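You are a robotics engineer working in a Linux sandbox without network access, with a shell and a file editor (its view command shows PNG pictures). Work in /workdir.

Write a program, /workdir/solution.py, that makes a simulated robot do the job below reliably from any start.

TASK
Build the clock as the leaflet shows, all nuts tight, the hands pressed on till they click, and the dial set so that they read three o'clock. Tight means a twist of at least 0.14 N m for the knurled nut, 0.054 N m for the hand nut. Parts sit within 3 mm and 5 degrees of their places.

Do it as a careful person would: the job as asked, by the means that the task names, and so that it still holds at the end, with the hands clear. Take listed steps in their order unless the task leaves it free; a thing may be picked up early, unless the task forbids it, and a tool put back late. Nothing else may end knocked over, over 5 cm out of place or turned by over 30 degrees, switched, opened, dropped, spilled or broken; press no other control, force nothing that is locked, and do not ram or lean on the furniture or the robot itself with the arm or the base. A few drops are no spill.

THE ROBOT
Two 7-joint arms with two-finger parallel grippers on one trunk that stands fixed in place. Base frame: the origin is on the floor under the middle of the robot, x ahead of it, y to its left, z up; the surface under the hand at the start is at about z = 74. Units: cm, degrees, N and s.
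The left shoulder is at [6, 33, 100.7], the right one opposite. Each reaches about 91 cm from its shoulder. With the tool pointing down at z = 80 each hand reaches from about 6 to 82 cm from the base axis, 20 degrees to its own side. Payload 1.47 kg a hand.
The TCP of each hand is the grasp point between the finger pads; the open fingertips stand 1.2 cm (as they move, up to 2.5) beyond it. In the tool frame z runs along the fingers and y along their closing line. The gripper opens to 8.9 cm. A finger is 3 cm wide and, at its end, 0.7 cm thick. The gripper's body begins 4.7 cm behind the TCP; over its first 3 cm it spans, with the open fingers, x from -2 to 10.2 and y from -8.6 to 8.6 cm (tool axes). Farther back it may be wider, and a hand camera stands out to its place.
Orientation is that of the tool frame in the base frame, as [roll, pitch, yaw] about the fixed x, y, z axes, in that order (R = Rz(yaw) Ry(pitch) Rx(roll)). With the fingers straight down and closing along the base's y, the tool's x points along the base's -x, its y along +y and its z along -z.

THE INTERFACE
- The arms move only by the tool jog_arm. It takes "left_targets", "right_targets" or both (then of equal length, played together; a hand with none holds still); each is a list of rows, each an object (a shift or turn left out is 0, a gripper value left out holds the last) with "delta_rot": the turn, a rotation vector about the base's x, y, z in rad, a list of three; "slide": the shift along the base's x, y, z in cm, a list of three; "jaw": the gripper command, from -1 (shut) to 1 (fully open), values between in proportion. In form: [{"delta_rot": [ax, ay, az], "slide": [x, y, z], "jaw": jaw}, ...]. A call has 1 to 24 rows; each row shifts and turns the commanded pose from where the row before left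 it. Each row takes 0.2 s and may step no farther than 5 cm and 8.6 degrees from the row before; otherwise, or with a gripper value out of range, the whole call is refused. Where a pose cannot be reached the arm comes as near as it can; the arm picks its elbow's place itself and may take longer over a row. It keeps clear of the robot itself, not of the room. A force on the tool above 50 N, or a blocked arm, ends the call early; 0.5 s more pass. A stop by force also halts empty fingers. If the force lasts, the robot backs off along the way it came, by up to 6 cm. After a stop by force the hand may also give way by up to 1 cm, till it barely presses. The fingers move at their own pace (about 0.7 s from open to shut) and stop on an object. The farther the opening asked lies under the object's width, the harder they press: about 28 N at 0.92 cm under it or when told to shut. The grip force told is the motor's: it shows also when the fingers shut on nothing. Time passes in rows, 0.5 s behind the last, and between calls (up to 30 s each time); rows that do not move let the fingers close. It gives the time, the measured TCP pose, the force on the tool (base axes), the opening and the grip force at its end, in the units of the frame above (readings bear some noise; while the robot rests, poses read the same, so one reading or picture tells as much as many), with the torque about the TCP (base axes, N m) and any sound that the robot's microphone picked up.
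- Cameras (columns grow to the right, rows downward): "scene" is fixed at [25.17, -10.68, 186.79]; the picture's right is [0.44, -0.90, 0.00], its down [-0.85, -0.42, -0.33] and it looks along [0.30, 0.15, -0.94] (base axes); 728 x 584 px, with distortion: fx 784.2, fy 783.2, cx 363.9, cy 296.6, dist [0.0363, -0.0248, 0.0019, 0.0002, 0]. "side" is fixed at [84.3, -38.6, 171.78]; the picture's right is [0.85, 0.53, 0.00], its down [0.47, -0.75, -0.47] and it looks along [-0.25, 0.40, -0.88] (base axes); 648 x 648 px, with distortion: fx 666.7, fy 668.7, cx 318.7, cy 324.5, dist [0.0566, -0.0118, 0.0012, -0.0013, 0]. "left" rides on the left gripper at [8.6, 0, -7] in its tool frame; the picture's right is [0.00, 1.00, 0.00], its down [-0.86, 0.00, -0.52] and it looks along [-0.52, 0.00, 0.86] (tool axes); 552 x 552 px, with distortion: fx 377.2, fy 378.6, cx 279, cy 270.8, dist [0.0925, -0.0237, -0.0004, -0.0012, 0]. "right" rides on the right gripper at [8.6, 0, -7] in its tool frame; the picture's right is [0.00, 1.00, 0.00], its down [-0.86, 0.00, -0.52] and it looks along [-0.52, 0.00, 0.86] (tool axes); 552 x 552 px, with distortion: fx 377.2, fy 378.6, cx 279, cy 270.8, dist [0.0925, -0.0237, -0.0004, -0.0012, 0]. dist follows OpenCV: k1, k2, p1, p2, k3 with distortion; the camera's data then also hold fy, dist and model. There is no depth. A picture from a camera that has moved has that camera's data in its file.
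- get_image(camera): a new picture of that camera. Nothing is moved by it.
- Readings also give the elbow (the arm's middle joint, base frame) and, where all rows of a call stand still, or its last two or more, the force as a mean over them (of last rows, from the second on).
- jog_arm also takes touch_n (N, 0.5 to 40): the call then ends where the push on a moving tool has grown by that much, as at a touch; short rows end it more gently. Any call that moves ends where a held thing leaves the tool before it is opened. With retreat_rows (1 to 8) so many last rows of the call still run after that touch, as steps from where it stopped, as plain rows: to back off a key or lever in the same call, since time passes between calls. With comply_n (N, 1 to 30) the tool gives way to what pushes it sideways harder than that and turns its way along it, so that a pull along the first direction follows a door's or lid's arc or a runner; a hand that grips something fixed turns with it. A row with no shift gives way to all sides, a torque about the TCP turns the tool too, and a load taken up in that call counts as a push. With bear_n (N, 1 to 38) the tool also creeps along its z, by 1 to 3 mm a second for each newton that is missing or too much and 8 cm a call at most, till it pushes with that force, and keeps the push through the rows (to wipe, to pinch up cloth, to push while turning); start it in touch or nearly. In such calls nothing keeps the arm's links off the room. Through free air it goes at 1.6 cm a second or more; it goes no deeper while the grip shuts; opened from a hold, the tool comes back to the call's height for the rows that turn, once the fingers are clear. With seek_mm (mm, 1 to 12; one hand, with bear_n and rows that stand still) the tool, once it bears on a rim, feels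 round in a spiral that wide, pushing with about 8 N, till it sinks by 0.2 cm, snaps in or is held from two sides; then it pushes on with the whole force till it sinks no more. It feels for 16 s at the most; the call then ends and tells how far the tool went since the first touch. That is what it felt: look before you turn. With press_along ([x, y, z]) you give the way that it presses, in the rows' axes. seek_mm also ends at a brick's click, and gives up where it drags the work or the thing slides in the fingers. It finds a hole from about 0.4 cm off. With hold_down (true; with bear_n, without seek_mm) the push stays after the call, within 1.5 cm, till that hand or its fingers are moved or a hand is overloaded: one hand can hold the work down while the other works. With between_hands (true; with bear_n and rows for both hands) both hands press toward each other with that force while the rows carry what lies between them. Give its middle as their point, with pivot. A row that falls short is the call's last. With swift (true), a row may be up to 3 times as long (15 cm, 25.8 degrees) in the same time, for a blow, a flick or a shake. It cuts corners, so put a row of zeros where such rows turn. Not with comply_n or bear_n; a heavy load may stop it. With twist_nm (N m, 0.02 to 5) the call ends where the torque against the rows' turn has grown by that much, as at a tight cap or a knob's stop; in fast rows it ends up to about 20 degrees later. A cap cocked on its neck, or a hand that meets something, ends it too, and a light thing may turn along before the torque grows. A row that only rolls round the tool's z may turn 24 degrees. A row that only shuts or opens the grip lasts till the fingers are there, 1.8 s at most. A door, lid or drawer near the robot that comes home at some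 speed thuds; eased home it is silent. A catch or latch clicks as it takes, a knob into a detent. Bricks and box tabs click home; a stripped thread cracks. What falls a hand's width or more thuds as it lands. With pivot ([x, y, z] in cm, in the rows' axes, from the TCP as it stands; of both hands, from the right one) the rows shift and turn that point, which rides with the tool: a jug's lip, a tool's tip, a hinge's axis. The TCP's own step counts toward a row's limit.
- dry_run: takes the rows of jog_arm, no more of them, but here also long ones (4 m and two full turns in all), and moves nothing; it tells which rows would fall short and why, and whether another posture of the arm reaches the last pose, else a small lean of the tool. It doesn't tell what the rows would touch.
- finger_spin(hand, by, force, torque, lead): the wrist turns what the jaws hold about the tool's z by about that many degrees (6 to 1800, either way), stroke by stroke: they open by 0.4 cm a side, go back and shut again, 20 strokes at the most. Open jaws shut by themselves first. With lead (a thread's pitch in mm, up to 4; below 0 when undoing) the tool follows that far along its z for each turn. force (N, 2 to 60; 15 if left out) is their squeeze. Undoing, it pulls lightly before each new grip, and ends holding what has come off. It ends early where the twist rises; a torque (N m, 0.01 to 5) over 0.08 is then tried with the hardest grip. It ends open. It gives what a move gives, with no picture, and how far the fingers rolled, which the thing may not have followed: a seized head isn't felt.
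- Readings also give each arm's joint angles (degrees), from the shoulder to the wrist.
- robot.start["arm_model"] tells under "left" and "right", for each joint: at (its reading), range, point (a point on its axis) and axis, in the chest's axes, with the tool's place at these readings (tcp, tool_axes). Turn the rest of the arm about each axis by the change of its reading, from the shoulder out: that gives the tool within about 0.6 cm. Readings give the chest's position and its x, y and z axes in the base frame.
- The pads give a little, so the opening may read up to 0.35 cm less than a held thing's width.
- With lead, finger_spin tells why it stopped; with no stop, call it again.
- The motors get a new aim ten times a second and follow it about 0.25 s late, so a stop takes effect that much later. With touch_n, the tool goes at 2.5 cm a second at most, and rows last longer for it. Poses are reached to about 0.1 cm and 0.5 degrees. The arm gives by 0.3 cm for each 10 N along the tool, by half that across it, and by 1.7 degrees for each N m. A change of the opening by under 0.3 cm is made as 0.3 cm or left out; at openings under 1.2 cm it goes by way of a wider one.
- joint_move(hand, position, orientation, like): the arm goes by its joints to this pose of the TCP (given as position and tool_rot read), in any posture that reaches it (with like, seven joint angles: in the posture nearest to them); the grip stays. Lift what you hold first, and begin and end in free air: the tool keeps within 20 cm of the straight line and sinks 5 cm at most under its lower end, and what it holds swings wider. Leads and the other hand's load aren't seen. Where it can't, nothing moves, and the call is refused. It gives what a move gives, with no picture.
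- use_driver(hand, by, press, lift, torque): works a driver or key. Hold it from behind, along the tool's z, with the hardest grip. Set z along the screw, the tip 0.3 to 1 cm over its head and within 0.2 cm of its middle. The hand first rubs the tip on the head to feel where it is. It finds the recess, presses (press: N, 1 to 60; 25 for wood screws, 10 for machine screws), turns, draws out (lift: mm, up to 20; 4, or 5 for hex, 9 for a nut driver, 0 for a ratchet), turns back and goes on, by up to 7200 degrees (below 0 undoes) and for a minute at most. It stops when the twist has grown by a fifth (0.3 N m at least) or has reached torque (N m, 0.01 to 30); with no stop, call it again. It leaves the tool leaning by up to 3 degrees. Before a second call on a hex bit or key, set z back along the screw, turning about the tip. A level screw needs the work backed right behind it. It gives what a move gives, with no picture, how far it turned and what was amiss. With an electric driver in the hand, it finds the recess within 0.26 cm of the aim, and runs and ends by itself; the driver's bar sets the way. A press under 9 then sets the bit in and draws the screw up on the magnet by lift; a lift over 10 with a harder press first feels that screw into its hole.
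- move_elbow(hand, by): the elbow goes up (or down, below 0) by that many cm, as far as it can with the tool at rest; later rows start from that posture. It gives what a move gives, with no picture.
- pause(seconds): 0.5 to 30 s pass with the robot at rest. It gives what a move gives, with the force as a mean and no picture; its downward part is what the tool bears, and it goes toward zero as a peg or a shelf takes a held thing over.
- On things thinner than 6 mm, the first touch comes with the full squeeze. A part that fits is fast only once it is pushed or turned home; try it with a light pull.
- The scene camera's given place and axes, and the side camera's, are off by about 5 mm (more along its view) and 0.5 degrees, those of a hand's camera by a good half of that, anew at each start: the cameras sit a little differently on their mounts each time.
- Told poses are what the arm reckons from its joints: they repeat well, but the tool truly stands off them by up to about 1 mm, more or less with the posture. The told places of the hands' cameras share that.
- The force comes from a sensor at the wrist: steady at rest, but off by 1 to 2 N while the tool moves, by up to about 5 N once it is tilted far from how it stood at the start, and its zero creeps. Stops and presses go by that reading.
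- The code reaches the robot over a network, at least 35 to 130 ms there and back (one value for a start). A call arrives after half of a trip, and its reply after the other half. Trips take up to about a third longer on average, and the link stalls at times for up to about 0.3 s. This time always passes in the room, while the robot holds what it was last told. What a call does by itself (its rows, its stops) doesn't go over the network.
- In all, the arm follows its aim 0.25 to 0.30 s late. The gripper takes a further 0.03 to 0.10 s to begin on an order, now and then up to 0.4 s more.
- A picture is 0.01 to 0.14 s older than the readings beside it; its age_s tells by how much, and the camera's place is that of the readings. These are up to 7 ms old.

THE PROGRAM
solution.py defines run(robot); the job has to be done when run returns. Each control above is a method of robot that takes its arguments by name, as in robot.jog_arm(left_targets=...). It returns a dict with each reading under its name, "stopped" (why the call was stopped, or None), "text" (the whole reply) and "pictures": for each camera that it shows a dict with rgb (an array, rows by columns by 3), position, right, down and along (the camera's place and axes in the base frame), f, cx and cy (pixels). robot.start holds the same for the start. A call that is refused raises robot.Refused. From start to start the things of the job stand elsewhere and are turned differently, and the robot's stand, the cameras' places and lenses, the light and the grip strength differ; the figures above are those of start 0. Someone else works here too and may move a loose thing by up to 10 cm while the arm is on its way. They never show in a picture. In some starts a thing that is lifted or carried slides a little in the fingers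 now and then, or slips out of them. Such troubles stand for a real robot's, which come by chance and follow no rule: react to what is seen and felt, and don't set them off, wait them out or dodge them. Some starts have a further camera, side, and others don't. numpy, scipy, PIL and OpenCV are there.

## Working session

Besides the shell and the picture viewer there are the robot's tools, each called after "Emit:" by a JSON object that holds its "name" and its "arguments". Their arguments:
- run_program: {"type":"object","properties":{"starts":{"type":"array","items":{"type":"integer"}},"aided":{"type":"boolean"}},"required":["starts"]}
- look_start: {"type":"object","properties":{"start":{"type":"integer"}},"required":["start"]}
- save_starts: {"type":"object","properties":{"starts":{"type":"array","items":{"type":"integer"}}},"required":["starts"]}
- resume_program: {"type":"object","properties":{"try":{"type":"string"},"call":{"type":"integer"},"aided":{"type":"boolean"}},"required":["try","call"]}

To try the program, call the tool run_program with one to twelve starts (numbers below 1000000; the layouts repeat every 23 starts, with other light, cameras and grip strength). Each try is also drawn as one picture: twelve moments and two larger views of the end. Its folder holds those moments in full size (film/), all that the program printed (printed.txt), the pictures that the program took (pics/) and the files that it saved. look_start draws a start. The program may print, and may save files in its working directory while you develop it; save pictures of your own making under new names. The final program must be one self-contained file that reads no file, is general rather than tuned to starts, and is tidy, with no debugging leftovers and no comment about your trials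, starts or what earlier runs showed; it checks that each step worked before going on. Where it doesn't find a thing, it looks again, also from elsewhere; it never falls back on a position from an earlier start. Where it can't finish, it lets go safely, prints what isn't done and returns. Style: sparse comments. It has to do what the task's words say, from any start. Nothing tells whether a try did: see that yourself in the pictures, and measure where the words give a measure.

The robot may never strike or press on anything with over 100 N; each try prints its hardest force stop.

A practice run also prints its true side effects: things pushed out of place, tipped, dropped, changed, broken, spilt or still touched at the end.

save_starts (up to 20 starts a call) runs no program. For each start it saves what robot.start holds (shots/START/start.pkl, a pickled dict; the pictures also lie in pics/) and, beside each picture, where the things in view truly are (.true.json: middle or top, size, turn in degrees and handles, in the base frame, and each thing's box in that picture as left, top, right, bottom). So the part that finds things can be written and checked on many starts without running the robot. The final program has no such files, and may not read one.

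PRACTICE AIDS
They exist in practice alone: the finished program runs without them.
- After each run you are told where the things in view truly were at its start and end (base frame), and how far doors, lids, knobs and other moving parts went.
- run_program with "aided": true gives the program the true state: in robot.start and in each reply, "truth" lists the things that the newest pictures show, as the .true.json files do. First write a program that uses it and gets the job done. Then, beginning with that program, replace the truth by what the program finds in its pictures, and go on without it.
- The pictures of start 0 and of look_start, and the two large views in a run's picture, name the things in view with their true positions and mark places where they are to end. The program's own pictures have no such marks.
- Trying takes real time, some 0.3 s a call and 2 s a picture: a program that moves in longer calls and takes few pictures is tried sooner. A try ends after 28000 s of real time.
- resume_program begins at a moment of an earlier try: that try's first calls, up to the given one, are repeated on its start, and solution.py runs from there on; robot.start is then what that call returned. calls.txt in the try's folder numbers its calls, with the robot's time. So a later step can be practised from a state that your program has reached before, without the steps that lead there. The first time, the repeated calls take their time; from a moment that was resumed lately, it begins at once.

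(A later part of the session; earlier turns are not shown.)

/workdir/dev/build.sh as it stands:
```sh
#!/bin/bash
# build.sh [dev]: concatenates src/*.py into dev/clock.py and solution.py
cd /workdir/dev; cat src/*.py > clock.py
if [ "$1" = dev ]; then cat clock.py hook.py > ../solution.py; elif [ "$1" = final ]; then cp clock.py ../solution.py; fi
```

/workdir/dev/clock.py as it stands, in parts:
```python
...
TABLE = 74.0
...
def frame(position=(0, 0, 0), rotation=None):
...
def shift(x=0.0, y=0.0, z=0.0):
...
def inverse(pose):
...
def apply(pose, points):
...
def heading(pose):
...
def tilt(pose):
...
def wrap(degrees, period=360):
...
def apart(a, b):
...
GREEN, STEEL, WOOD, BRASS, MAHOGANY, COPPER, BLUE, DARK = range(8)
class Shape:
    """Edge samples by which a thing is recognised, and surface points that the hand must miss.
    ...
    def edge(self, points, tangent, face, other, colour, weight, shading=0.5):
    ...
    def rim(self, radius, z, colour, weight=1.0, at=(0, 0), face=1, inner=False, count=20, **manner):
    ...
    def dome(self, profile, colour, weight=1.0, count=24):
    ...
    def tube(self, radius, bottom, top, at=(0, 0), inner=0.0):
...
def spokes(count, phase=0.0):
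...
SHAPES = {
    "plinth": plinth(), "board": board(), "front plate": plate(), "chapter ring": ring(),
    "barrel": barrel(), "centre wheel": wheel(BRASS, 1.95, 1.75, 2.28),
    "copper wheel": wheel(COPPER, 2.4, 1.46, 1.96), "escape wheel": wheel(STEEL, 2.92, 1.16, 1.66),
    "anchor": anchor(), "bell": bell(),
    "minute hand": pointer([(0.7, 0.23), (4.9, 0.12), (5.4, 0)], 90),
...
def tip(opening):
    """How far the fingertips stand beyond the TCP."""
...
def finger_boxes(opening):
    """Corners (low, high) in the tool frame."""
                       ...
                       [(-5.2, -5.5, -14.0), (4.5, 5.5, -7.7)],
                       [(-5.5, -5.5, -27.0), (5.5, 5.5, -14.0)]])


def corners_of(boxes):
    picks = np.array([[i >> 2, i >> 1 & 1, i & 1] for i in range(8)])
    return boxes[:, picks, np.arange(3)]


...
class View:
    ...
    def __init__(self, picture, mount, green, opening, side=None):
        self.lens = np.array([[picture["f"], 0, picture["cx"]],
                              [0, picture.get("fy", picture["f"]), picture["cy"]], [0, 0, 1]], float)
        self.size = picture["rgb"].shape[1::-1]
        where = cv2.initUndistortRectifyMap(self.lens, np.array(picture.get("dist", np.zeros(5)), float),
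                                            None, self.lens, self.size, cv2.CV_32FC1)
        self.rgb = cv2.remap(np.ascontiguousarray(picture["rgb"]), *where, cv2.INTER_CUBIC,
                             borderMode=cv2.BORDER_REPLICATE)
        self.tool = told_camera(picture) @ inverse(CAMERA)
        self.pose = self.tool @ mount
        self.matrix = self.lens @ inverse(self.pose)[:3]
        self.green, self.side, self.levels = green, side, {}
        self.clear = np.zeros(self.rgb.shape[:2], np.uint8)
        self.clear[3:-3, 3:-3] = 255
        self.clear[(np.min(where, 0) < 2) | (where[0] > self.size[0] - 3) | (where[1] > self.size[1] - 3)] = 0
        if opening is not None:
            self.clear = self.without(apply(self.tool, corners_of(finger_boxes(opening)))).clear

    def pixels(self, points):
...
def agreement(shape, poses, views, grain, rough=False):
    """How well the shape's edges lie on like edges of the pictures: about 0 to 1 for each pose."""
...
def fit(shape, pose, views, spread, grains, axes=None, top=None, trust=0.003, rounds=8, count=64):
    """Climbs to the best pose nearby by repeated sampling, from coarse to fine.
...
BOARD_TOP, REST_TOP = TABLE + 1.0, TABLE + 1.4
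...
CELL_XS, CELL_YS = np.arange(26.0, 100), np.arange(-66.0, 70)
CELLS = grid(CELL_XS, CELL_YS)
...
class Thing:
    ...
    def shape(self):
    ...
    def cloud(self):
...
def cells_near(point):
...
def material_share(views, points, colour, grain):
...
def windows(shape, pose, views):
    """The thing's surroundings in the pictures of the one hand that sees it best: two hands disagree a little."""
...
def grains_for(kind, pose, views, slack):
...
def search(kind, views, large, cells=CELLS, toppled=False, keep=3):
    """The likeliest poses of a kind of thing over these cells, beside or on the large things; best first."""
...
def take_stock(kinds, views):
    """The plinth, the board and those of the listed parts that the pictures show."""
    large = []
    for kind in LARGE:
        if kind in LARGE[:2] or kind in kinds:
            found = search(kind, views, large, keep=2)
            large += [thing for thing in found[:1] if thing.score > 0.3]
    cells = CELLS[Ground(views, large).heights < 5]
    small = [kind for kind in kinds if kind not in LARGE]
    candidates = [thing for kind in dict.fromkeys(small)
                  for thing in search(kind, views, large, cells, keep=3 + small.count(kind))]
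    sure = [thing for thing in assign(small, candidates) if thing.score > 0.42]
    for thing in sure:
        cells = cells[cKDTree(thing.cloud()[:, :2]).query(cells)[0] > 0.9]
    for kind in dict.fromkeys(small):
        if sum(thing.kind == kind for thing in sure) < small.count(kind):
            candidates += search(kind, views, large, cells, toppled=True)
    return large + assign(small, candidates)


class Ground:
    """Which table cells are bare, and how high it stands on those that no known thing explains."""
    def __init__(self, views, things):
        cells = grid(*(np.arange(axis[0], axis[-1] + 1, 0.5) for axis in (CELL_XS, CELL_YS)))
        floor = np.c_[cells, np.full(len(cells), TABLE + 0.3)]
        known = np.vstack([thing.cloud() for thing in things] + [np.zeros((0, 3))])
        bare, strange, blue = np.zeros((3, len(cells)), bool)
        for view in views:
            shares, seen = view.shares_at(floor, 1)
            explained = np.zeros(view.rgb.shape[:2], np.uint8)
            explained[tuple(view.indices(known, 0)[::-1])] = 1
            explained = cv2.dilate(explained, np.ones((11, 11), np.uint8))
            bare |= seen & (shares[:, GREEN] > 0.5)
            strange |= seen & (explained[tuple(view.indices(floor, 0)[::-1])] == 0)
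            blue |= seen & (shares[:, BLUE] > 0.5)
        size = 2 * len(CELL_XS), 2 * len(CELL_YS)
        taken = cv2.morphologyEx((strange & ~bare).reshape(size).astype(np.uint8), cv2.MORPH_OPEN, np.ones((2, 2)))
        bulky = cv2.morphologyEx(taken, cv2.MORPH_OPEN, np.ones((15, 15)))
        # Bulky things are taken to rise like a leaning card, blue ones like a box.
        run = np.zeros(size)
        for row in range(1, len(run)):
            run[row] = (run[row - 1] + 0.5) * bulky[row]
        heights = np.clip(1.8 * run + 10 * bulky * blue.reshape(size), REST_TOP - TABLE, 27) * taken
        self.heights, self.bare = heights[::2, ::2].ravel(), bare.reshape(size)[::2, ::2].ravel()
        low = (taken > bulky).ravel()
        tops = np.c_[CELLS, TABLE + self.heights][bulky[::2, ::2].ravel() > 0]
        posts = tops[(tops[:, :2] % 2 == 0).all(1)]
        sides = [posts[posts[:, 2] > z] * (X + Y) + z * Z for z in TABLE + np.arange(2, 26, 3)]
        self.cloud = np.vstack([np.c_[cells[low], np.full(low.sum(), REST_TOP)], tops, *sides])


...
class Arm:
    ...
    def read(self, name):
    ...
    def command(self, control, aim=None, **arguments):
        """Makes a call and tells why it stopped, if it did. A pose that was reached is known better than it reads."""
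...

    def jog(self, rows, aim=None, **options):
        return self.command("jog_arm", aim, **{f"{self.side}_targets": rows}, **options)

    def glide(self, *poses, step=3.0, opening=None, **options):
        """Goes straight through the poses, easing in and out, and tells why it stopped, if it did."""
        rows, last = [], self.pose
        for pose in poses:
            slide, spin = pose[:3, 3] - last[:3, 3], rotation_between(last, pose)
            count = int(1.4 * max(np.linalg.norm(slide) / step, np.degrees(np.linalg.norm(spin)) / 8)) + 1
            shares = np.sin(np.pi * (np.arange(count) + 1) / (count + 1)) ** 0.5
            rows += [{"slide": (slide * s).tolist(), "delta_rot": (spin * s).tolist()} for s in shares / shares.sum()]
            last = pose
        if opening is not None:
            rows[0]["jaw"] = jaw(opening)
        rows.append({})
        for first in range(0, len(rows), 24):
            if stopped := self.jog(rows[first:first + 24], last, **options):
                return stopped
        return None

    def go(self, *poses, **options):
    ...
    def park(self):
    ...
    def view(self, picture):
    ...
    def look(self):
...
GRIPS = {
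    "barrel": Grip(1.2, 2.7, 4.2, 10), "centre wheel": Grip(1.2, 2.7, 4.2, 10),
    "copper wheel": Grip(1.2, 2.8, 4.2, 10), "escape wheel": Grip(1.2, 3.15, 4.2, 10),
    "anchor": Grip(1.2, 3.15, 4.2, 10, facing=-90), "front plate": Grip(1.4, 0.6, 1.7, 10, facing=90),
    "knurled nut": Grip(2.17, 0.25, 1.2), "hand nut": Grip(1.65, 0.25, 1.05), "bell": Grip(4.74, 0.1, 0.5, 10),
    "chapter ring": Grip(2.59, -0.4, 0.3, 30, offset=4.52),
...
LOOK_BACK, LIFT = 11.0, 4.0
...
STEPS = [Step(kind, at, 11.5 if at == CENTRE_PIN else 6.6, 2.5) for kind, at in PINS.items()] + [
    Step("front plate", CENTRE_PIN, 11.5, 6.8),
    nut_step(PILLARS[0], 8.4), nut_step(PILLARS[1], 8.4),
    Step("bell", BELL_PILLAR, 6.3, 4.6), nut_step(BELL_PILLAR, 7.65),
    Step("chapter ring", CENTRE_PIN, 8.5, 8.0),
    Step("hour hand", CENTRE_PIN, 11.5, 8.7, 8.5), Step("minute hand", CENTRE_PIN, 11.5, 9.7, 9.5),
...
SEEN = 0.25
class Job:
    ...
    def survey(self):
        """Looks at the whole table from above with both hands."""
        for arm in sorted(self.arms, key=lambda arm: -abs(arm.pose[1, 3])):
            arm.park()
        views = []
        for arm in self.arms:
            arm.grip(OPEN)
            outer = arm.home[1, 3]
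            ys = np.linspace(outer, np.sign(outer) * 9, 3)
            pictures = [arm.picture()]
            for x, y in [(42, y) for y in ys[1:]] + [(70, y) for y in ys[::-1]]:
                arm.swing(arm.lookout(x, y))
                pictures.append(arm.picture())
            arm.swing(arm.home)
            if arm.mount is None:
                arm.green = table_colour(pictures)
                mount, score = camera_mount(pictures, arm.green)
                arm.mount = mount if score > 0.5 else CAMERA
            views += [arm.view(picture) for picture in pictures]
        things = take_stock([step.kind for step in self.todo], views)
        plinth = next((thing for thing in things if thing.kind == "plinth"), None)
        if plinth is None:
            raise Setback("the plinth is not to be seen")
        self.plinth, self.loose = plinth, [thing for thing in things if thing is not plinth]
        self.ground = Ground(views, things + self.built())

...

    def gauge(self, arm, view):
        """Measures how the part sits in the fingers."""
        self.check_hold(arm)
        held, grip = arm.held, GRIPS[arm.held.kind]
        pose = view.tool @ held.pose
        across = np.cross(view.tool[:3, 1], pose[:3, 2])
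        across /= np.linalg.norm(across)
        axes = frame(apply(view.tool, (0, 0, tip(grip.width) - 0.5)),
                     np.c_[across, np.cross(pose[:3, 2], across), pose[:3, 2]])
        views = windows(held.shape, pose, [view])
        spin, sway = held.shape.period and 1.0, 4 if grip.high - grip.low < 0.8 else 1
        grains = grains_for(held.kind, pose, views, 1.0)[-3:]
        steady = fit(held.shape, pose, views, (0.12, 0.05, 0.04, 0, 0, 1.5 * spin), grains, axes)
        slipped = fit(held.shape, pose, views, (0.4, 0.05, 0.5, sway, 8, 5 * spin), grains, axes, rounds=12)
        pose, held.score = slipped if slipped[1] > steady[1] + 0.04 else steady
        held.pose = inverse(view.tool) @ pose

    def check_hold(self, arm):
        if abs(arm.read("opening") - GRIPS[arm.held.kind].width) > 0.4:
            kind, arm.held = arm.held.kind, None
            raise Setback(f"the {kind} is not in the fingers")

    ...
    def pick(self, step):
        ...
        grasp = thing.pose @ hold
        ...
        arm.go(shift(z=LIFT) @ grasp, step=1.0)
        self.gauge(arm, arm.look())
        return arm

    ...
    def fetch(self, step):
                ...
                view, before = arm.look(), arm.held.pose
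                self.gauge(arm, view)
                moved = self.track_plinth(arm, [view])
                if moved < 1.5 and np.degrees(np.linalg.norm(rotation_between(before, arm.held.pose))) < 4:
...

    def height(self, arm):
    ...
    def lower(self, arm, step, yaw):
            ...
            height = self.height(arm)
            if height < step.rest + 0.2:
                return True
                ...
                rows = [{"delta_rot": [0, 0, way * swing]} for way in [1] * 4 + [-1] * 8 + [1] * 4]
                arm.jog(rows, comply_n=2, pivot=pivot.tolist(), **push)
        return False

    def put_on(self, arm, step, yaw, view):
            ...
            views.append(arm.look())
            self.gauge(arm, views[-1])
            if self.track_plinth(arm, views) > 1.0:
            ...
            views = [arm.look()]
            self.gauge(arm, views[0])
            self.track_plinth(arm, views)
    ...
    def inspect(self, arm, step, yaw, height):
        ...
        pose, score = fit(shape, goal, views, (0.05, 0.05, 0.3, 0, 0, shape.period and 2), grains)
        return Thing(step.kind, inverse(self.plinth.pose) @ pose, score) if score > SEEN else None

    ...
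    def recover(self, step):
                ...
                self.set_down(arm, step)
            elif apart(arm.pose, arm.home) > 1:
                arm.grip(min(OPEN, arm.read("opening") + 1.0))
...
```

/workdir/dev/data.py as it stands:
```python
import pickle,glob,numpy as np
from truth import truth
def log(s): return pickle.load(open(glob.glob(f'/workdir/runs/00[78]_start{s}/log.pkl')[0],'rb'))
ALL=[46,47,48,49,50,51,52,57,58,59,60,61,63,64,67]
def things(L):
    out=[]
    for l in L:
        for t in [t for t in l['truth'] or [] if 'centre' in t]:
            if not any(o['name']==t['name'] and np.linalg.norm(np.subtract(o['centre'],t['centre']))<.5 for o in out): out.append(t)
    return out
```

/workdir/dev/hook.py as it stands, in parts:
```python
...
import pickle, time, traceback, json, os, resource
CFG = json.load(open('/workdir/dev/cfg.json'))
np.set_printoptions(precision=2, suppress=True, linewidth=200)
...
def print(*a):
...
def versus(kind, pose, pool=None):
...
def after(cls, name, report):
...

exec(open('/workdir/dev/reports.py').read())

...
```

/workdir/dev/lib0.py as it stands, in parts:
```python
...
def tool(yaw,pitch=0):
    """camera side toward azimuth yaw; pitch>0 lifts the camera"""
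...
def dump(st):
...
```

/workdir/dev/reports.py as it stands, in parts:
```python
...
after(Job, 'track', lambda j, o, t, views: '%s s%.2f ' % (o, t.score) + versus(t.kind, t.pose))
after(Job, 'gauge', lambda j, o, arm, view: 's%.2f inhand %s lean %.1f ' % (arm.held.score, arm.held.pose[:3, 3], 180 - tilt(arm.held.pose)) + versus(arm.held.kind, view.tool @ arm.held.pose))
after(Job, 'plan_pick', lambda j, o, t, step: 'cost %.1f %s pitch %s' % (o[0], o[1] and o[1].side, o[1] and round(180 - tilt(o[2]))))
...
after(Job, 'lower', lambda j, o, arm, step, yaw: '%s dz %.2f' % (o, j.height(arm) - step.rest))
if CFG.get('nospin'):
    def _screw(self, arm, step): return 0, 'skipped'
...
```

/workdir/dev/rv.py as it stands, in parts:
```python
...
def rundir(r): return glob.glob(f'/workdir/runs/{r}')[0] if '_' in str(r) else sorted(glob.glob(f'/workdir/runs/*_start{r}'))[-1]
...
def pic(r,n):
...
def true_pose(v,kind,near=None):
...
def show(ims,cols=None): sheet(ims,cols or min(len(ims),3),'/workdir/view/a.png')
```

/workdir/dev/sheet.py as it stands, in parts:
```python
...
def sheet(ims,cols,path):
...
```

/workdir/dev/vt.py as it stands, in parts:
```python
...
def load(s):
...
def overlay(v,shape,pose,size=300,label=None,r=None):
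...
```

View /workdir/view/a.png

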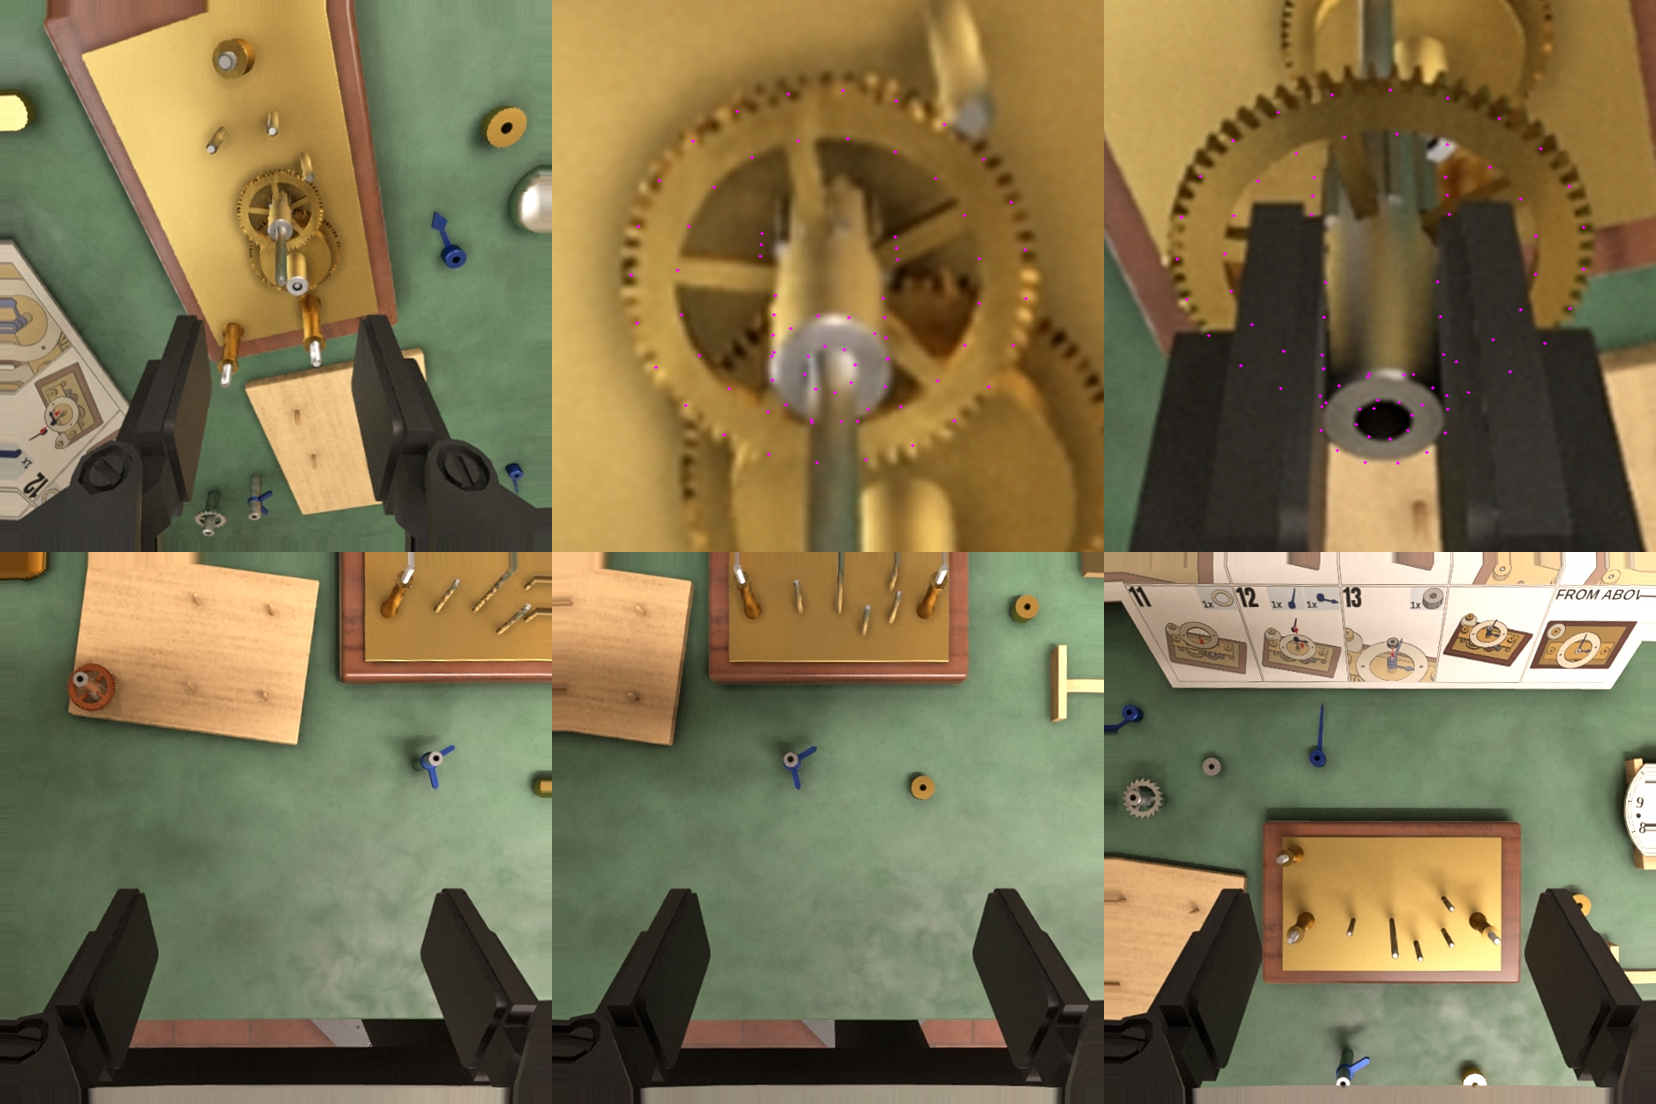

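```bash
cd /workdir/dev; cat >> rv.py <<'EOF'
def pics(r): return sorted(int(f[-8:-4]) for f in glob.glob(rundir(r)+'/p[0-9]*.pkl'))
def survey_views(r): return [pic(r,n) for n in pics(r)[:12]]
def all_truth(V):
    out=[]
    for v in V:
        for t in v.T:
            if not any(o['name']==t['name'] and np.linalg.norm(np.subtract(o['centre'],t['centre']))<.5 for o in out): out.append(t)
    return out
KINDS=[s.kind for s in STEPS]
EOF
cat > q.py <<'EOF'
from rv import *
V=survey_views(51)
large=[search(k,V,[],keep=2)[0] for k in ('plinth','board')]
cells=CELLS[Ground(V,large).heights<5]
for t in search('anchor',V,large,cells,keep=7): print(t.middle,t.score,tilt(t.pose))
print()
for t in search('anchor',V,large,cells_near(np.array([47.,12])),keep=4): print(t.middle,t.score,tilt(t.pose))
P=true_pose(V[1],'anchor'); sh=SHAPES['anchor']
for v in V: print(v.side,agreement(sh,P[None],[v],.2,True),material_share([v],apply(P,sh.middle)+spokes(6)*.7,BLUE,.5).mean())
EOF
OMP_NUM_THREADS=1 python q.py
```

```text
[93.2  58.29 76.4 ] 0.43388066193489844 24.53952753957441
[92.09 60.38 76.43] 0.4280091203259514 7.034483142904798
[47.4  12.58 76.4 ] 0.3875335058499966 8.537736462515939e-07
[93.29 54.66 76.51] 0.33096896330908976 20.286840246534073
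[90.39 57.51 76.46] 0.28438052506225 12.376977624150795
[75.86 16.15 76.51] 0.23877812940892915 10.67444344398324
[89.59 58.62 76.4 ] 0.22236081171282884 8.537736462515939e-07

[47.4  12.58 76.4 ] 0.3875335058499966 8.537736462515939e-07
left [0.] 0.0
left [0.51] 0.39215686274509803
left [0.54] 0.396078431372549
left [0.18] 0.3209150326797386
left [0.08] 0.4784313725490195
left [0.] 0.0
right [0.] 0.0
right [0.] 0.0
right [0.34] 0.6823529411764707
right [0.] 0.0
right [0.] 0.0
right [0.] 0.0
```

```bash
cd /workdir/dev; cat > q.py <<'EOF'
from rv import *
V=survey_views(51)
large=[search(k,V,[],keep=2)[0] for k in ('plinth','board')]
G=Ground(V,large); n=(len(CELL_XS),len(CELL_YS))
im=np.dstack([G.heights.reshape(n)*9,G.bare.reshape(n)*120,0*G.bare.reshape(n)]).astype(np.uint8)[::-1,::-1]
show([V[5].rgb,cv2.resize(im,None,fx=4,fy=4,interpolation=0),V[11].rgb])
print(V[5].pixels(np.array([93.2,58.3,76.4])))
EOF
OMP_NUM_THREADS=1 python q.py
```

```text
[114.34  11.23]
```

View /workdir/view/a.png

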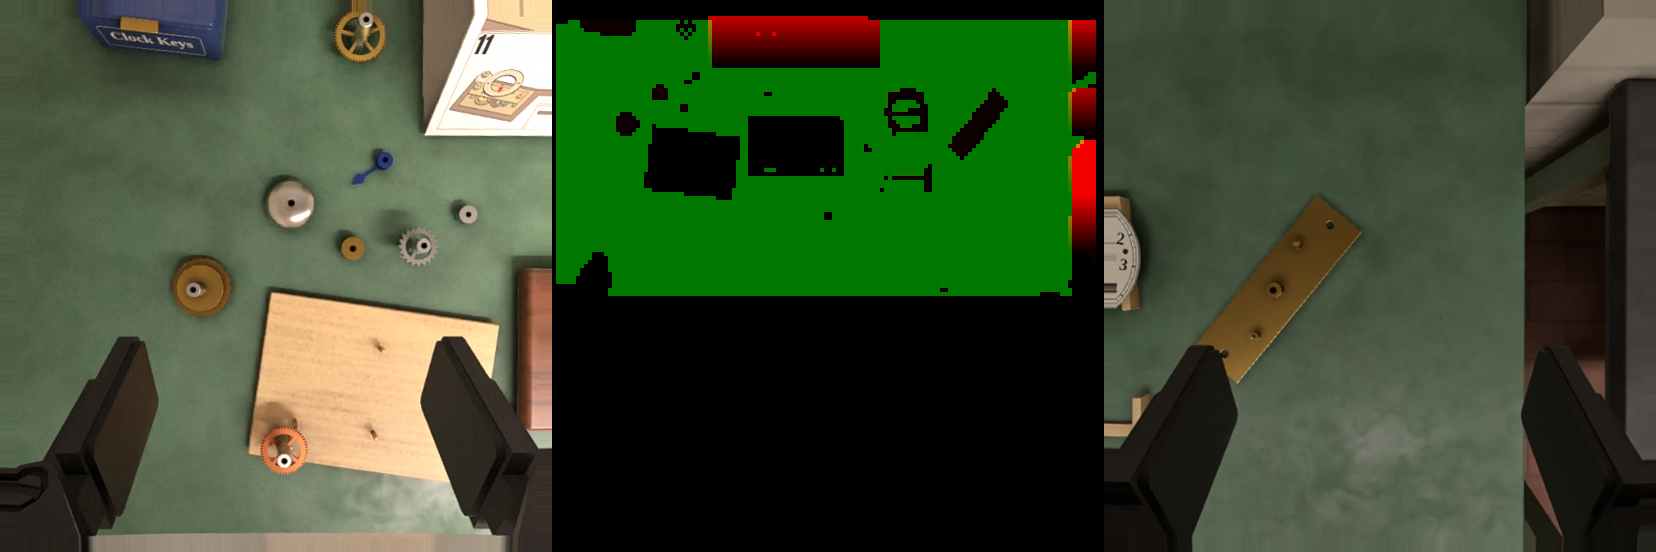

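```bash
cd /workdir/dev; cat > ed.py <<'EOF'
import sys
def sub(f,*pairs):
    p='/workdir/dev/'+(f if '.' in f else 'src/'+{'a':'a_base','b':'b_shapes','c':'c_vision','d':'d_find','e':'e_arm','f':'f_plan','g':'g_job'}[f]+'.py'); s=open(p).read()
    for a,b in zip(pairs[::2],pairs[1::2]):
        if isinstance(a,tuple):
            i=s.index(a[0]); j=s.index(a[1],i+1) if a[1] else len(s); s=s[:i]+b+s[j:]
        else:
            assert s.count(a)==1,(s.count(a),a); s=s.replace(a,b)
    open(p,'w').write(s)
EOF
python - <<'EOF'
from ed import sub
sub('b',"def corners_of(","PALM_BOX = np.array([[(-2.2, -5.5, -6.0), (2.4, 5.5, -4.1)]])\n\n\ndef corners_of(")
sub('b',"-14.0)]])\n\n\nPALM_BOX","-14.0)]])\nPALM_BOX")
sub('c',"corners_of(finger_boxes(opening))","corners_of(np.vstack([finger_boxes(opening), PALM_BOX]))")
sub('d',
"""    candidates = [thing for kind in dict.fromkeys(small)
                  for thing in search(kind, views, large, cells, keep=3 + small.count(kind))]
""","""    candidates = [thing for kind in dict.fromkeys(small)
                  for thing in search(kind, views, large, cells, keep=3 + small.count(kind))]
""",
"    cells = CELLS[Ground(views, large).heights < 5]\n",
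"""    ground = Ground(views, large)
    # Small parts lie among bare or known cells; what looks like one on a box or on print does not.
    crowded = (ground.heights > 0).reshape(len(CELL_XS), -1).astype(np.float32)
    cells = CELLS[(ground.heights < 5) & (cv2.blur(crowded, (9, 9)).ravel() < 0.6)]
""",
("        bulky = cv2.morph","        self.heights, self.bare"),
"""        # Blue patches are taken to be a box that goes on out of sight, other bulky ones a leaning card.
        box = cv2.morphologyEx(taken * blue.reshape(size), cv2.MORPH_OPEN, np.ones((6, 6)))
        for _ in range(12):
            box = cv2.dilate(box, np.ones((3, 3))) * ~bare.reshape(size) * (taken | ~sighted.reshape(size))
        taken |= box
        bulky = cv2.morphologyEx(taken, cv2.MORPH_OPEN, np.ones((15, 15))) | box
        run = np.zeros(size)
        for row in range(1, len(run)):
            run[row] = (run[row - 1] + 0.5) * bulky[row]
        heights = np.where(box, 11, np.clip(1.8 * run, REST_TOP - TABLE, 27)) * taken
""",
"bare, strange, blue = np.zeros((3, len(cells)), bool)","sighted, bare, strange, blue = np.zeros((4, len(cells)), bool)",
"            bare |= seen &","            sighted |= seen\n            bare |= seen &")
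sub('e',("    def jog(self","    def glide"),'''    def jog(self, rows, aim=None, **options):
        for first in range(0, len(rows), 24):
            if stopped := self.command("jog_arm", aim, **{f"{self.side}_targets": rows[first:first + 24]}, **options):
                return stopped
        return None

''',
("        rows.append({})\n        for first","    def go("),"        return self.jog(rows + [{}], last, **options)\n\n")
sub('g',"[(70, y) for y in ys[::-1]]","[(73, y) for y in ys[::-1]]",
("    def gauge(","    def check_hold"),'''    def gauge(self, arm, view, leaning=False):
        """Measures how the part sits in the fingers."""
        self.check_hold(arm)
        held, grip = arm.held, GRIPS[arm.held.kind]
        pose = view.tool @ held.pose
        across = np.cross(view.tool[:3, 1], pose[:3, 2])
        across /= np.linalg.norm(across)
        axes = frame(apply(view.tool, (0, 0, tip(grip.width) - 0.5)),
                     np.c_[across, np.cross(pose[:3, 2], across), pose[:3, 2]])
        views = windows(held.shape, pose, [view])
        spin, sway = held.shape.period and 1.0, 4 if grip.high - grip.low < 0.8 else 1
        grains = grains_for(held.kind, pose, views, 1.0)[-3:]
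        spread = (0.2, 0.1, 0.1, sway, 3, 2 * spin) if leaning else (0.12, 0.05, 0, 0, 0, 1.5 * spin)
        pose, held.score = fit(held.shape, pose, views, spread, grains, axes)
        held.pose = inverse(view.tool) @ pose

    def recheck(self, arm, view):
        self.check_hold(arm)

''',
"""        self.check_hold(arm)
        arm.go(shift(z=LIFT) @ grasp, step=1.0)
        self.gauge(arm, arm.look())
""","""        self.gauge(arm, arm.look(), tilt(thing.pose) > 1)
        arm.go(shift(z=LIFT) @ grasp, step=1.0)
        self.recheck(arm, arm.look())
""",
"        self.gauge(arm, arm.look())\n        tool =","        self.recheck(arm, arm.look())\n        tool =",
"                self.gauge(arm, view)\n","                self.recheck(arm, view)\n",
"self.gauge(arm, views[-1])","self.recheck(arm, views[-1])","self.gauge(arm, views[0])","self.recheck(arm, views[0])",
"if height < step.rest + 0.2:","if height < step.rest + 0.22:",
"                arm.jog(rows, comply_n=2, pivot=pivot.tolist(), **push)\n        return False","                arm.jog(rows, comply_n=2, pivot=pivot.tolist(), **push)\n        return self.height(arm) < step.rest + 0.45",
"if score > SEEN else None","if score > 0.05 else None",
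"            elif apart(arm.pose, arm.home) > 1:","            elif arm.mount is not None and apart(arm.pose, arm.home) > 1:",
"        for arm in self.arms:\n            arm.park()\n        print(","        if self.todo:\n            self.recover(self.todo[0])\n        for arm in self.arms:\n            arm.park()\n        print(")
sub('reports.py',"lambda j, o, arm, view: 's%.2f inhand","lambda j, o, arm, view, *a: 's%.2f inhand",
"if CFG.get('nospin')","""def _re(j, o, arm, view):
    h = arm.held; P = view.tool @ h.pose; W = windows(h.shape, P, [view]); g = grains_for(h.kind, P, W, 1.0)[-3:]
    Q, s = fit(h.shape, P, W, (.2, .05, 0, 0, 0, h.shape.period and 2), g, frame(P[:3, 3], view.tool[:3, :3]))
    return 's%.2f d%s ' % (s, (inverse(view.tool) @ Q - h.pose)[:2, 3]) + versus(h.kind, P)
after(Job, 'recheck', _re)
if CFG.get('nospin')""")
EOF
cat > ts.py <<'EOF'
# inventory on the first survey of runs
from rv import *
for r in sys.argv[1:]:
    V=survey_views(r); T=all_truth(V); t0=time.time(); F=take_stock(KINDS,V); t1=time.time(); out=[]
    for t in T:
        k=t['kind']
        if k not in SHAPES: continue
        sh=SHAPES[k]; c=(sh.cloud.min(0)+sh.cloud.max(0))/2
        G=sorted([f for f in F if f.kind==k],key=lambda f:np.linalg.norm(apply(f.pose,c)-t['centre']))
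        if not G: out.append(k+' MISSING'); continue
        f=G[0]; e=np.linalg.norm(apply(f.pose,c)-t['centre']); y=wrap(heading(f.pose)-t['yaw'],sh.period) if sh.period else 0
        if e>.35 or abs(y)>3 or abs(tilt(f.pose)-t['tilt'])>3 or f.score<.45 or t['tilt']>20: out.append('%s s%.2f e%.1f y%.0f t%.0f/%s'%(k[:8],f.score,e,y,tilt(f.pose),t['tilt']))
    print(r,'%.0fs'%(t1-t0),'; '.join(out),flush=True)
EOF
./build.sh dev; export OMP_NUM_THREADS=1; (python ts.py 51 46 & python t1.py 47 49 57 59 64; wait)
```

```text
51 8s copper w s0.44 e0.1 y0 t0/0; escape w s0.45 e0.1 y0 t0/0; board s0.39 e0.1 y0 t0/0
47 8s 0.1s 1699 minute h s0.46 e47.4 y-72 t21/0
46 8s bell s0.75 e0.3 y0 t5/0
49 9s 0.1s 2166 bell s0.70 e0.3 y0 t6/0; knurled  s0.80 e21.4 y0 t0/7
57 32s 0.0s 1766 copper w s0.31 e0.2 y0 t64/64; escape w s0.41 e0.2 y0 t0/0; bell s0.65 e0.3 y0 t5/0
59 16s 0.0s 2577 copper w s0.44 e0.3 y0 t59/59; escape w s0.43 e0.3 y0 t0/0; anchor s0.46 e0.3 y1 t70/68; bell s0.67 e0.3 y0 t7/0; knurled  s0.54 e0.2 y0 t9/13
64 10s 0.1s 2622 knurled  s0.73 e39.0 y0 t0/9
```

```bash
cd /workdir/dev; cat > q.py <<'EOF'
from vt import *
ims=[]
for s in (46,47,49,57,58,59):
    L,T=load(s); t=[t for t in T if t['kind']=='bell'][0]; sh=SHAPES['bell']
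    P=frame([*t['centre'][:2],t['centre'][2]-.9]); V=[l['v'] for l in L]
    V=[v for v in V if (np.abs(v.pixels(P[:3,3])-[276,230])<[230,200]).all()]
    V.sort(key=lambda v:np.linalg.norm(v.pose[:3,3]-P[:3,3]))
    print(s,t['tilt'],[round(np.linalg.norm(v.pose[:3,3]-P[:3,3])) for v in V])
    for v in V[:2]:
        W=windows(sh,P,[v]); g=grains_for('bell',P,W,.6)
        A,a=fit(sh,P,W,(.2,.2,0,0,0,0),g); B,b=fit(sh,A,W,(.2,.2,0,6,6,0),g,top=P[2,3])
        print('   %.2f %.2f tilt %.0f'%(a,b,tilt(B)),(A-P)[:2,3]); ims.append(overlay(v,sh,A,270,s))
sheet(ims,6,'/workdir/view/a.png')
EOF
OMP_NUM_THREADS=1 python q.py
```

```text
46 0 [19, 19, 28, 29, 33, 33, 35, 36, 36, 37, 38, 38, 39]
   0.53 0.60 tilt 9 [ 0.03 -0.04]
   0.63 0.69 tilt 3 [-0.   -0.01]
47 13 [20, 21, 37, 37]
   0.46 0.56 tilt 10 [ 0.17 -0.26]
   0.49 0.71 tilt 9 [ 0.11 -0.17]
49 0 [20, 20, 38, 38]
   0.52 0.60 tilt 6 [-0.   -0.19]
   0.69 0.72 tilt 2 [-0.01 -0.03]
57 0 [20, 22, 22, 31, 41, 44, 46]
   0.61 0.65 tilt 3 [-0.07 -0.16]
   0.45 0.58 tilt 6 [-0.11 -0.14]
58 0 [19, 20, 20, 23, 38, 40, 40, 41]
   0.44 0.52 tilt 7 [0.01 0.05]
   0.45 0.51 tilt 7 [0.02 0.03]
59 0 [20, 20, 37, 38]
   0.53 0.56 tilt 4 [0.01 0.07]
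   0.69 0.70 tilt 2 [0.05 0.07]
```

View /workdir/view/a.png

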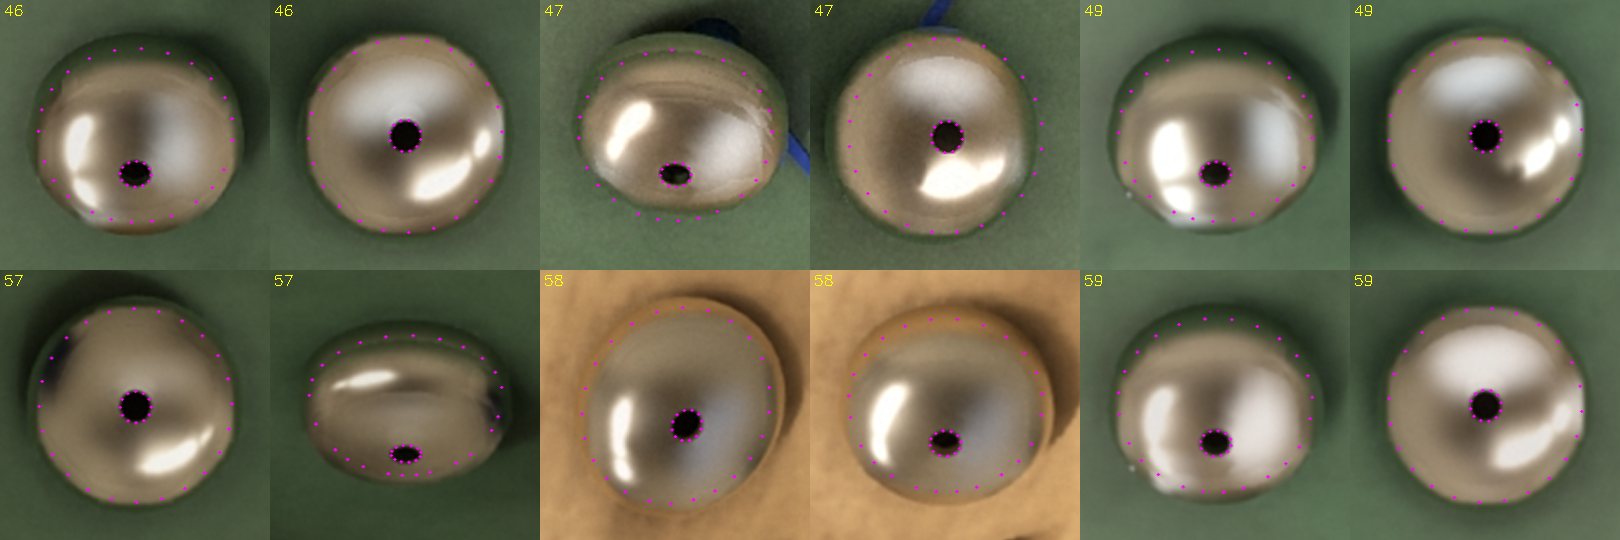

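```bash
cd /workdir/dev; cat > q.py <<'EOF'
from vt import *
D=[]
for s in (46,47,48,49,50,57,58,59,60):
    L,T=load(s); t=[t for t in T if t['kind']=='bell'][0]; sh=SHAPES['bell']
    P=frame([*t['centre'][:2],t['centre'][2]-.9]); V=[l['v'] for l in L]
    V=[v for v in V if (np.abs(v.pixels(P[:3,3])-[276,230])<[230,200]).all()]
    V.sort(key=lambda v:np.linalg.norm(v.pose[:3,3]-P[:3,3]))
    D.append((s,t['tilt'],P,[windows(sh,P,[v])[0] for v in V]))
pickle.dump(D,open('bell.pkl','wb'))
EOF
OMP_NUM_THREADS=1 python q.py; cat > q2.py <<'EOF'
from vt import *
D=pickle.load(open('bell.pkl','rb'))
hole=Shape(STEEL,(0,0,1),2.35); hole.rim(.33,1.8,DARK,1,count=12)
S=[(fit(hole,P,[v],(.2,.2,0,0,0,0),(.1,.05))[0],v) for s,t,P,V in D if not t for v in V if np.linalg.norm(v.pose[:3,3]-P[:3,3])<26]
def mk(p,shading=1,w=1.5):
    sh=Shape(STEEL,(0,0,1),2.35); sh.dome(p,STEEL,w); sh.edges[:,14]=shading; return sh
prof=[[2.35,0],[2.3,.45],[2.1,.9],[1.8,1.25],[1.25,1.58],[.4,1.8]]
def sc(p,g): sh=mk(p); return np.mean([agreement(sh,P[None],[v],g)[0] for P,v in S])
for g in (.1,.05):
  for it in range(3):
    for i in range(5):
        c=[[list(x) for x in prof] for d in range(7)]
        for d,q in zip(np.linspace(-.12,.12,7),c): q[i][0]+=d
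        r=[sc(q,g) for q in c]; prof=c[int(np.argmax(r))]
  print(g,np.round(prof,2).tolist(),max(r))
EOF
OMP_NUM_THREADS=1 python q2.py
```

```text
0.1 [[2.07, 0.0], [2.06, 0.45], [2.18, 0.9], [1.88, 1.25], [0.89, 1.58], [0.4, 1.8]] 0.5761897632310972
0.05 [[2.03, 0.0], [2.06, 0.45], [2.18, 0.9], [1.92, 1.25], [0.61, 1.58], [0.4, 1.8]] 0.5155011201178499
```

```bash
cd /workdir/dev; cat > q2.py <<'EOF'
from vt import *
from scipy.optimize import minimize
D=pickle.load(open('bell.pkl','rb'))
hole=Shape(STEEL,(0,0,1),2.35); hole.rim(.33,1.8,DARK,1,count=12)
S=[(fit(hole,P,[v],(.2,.2,0,0,0,0),(.1,.05))[0],v) for s,t,P,V in D if not t for v in V if np.linalg.norm(v.pose[:3,3]-P[:3,3])<26]
def mk(a,p,eps,hole=False,N=10):
    sh=Shape(STEEL,(0,0,1),2.35); t=np.radians(np.linspace(0,80,N)); prof=np.c_[a*np.cos(t)**p,1.82*np.sin(t)**p]
    out=spokes(20); n=[out*(z1-z0)+Z*(r0-r1) for (r0,z0),(r1,z1) in zip(prof,prof[1:])]; n=[x/np.linalg.norm(x[0]) for x in n]
    m=[2*x[:,2:]*x-(1-eps)*Z for x in n]
    for (r,z),ab,be in zip(prof[1:],m[1:],m): sh.edge(out*r+Z*z,np.cross(Z,out),ab,be,STEEL,1.5,.5)
    if hole: sh.rim(.33,1.8,DARK,1,count=12); sh.cloud=SHAPES['bell'].cloud
    return sh
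def sc(x,g): sh=mk(*x); return np.mean([agreement(sh,P[None],[v],g)[0] for P,v in S])
R=sorted([(sc((a,p,e),.1),a,p,e) for a in (2.3,2.35,2.4,2.45) for p in (.7,.75,.8,.85,.9,1) for e in (-.1,0,.1,.2,.3)])[::-1]
print(np.array(R[:8]))
sh=mk(*R[0][1:],True); ims=[]
for s,t,P,V in D:
    o=''
    for W in ([V[0]],[V[1]],[v for v in V if v.side==V[-1].side and np.linalg.norm(v.pose[:3,3]-P[:3,3])>30]):
        g=grains_for('bell',P,W,.6)
        A,a=fit(sh,P,W,(.2,.2,0,0,0,0),g); B,b=fit(sh,A,W,(.2,.2,0,6,6,0),g,top=P[2,3] if not t else 74)
        o+=' | %.2f %.2f tilt %.0f'%(a,b,tilt(B))
        if len(W)==1: ims.append(overlay(W[0],sh,B,270,s))
    print(s,t,o)
sheet(ims,6,'/workdir/view/a.png')
EOF
OMP_NUM_THREADS=1 python q2.py
```

```text
[[0.5  2.45 0.7  0.2 ]
 [0.49 2.45 0.7  0.3 ]
 [0.49 2.45 0.7  0.1 ]
 [0.48 2.45 0.75 0.2 ]
 [0.48 2.45 0.75 0.3 ]
 [0.47 2.45 0.75 0.1 ]
 [0.46 2.4  0.7  0.3 ]
 [0.46 2.4  0.7  0.2 ]]
46 0  | 0.59 0.63 tilt 3 | 0.66 0.71 tilt 5 | 0.70 0.74 tilt 2
47 13  | 0.44 0.58 tilt 14 | 0.47 0.67 tilt 17 | 0.58 0.74 tilt 13
48 0  | 0.61 0.62 tilt 1 | 0.71 0.73 tilt 2 | 0.72 0.72 tilt 0
49 0  | 0.61 0.61 tilt 1 | 0.71 0.73 tilt 2 | 0.72 0.73 tilt 2
50 0  | 0.63 0.64 tilt 2 | 0.74 0.75 tilt 2 | 0.65 0.65 tilt 0
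57 0  | 0.68 0.70 tilt 3 | 0.63 0.65 tilt 3 | 0.54 0.55 tilt 2
58 0  | 0.50 0.51 tilt 5 | 0.47 0.51 tilt 3 | 0.54 0.54 tilt 1
59 0  | 0.64 0.65 tilt 0 | 0.74 0.75 tilt 2 | 0.69 0.72 tilt 2
60 0  | 0.62 0.64 tilt 2 | 0.69 0.71 tilt 3 | 0.70 0.69 tilt 0
```

```bash
cd /workdir/dev; python - <<'EOF'
from ed import sub
sub('b',("    def dome(","    def tube("),'''    def horizon(self, profile, colour, weight=1.0, count=20):
        """The line on a polished dome below which it mirrors the table."""
        out = spokes(count)
        normals = [(out * rise - Z * run) / np.hypot(run, rise) for run, rise in np.diff(profile, axis=0)]
        mirrors = [2 * normal[:, 2:] * normal - 0.8 * Z for normal in normals]
        for (radius, z), above, below in zip(profile[1:], mirrors[1:], mirrors):
            self.edge(out * radius + Z * z, np.cross(Z, out), above, below, colour, weight)

''',
"    shape.dome([(2.2, 0.3), (2.1, 0.7), (1.8, 1.15), (1.25, 1.55), (0.4, 1.8)], STEEL, 1.5)\n",
"    angles = np.radians(np.linspace(0, 80, 10))\n    shape.horizon(np.c_[np.cos(angles), np.sin(angles)] ** 0.7 * (2.45, 1.82), STEEL, 1.5)\n",
"    shape.rim(2.3, 0, STEEL, 0.5, face=-1)\n","    shape.rim(2.3, 0, STEEL, 1.0, face=-1)\n")
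sub('d',"(0.02 + 0.04 / shape.radius) * (thing in level))","benefit * (thing in level))",
"    leaning, level = [], []\n","    leaning, level, benefit = [], [], 0.08 if kind == \"bell\" else 0.02 + 0.04 / shape.radius\n")
EOF
./build.sh dev; export OMP_NUM_THREADS=1; (python ts.py 51 46 58 & python t1.py 47 49 ; wait)
```

```text
51 8s copper w s0.44 e0.1 y0 t0/0; escape w s0.45 e0.1 y0 t0/0; board s0.39 e0.1 y0 t0/0
47 8s 0.1s 1699 minute h s0.46 e47.4 y-72 t21/0
46 7s 
49 9s 0.1s 2166 knurled  s0.80 e21.4 y0 t0/7
58 8s 
```

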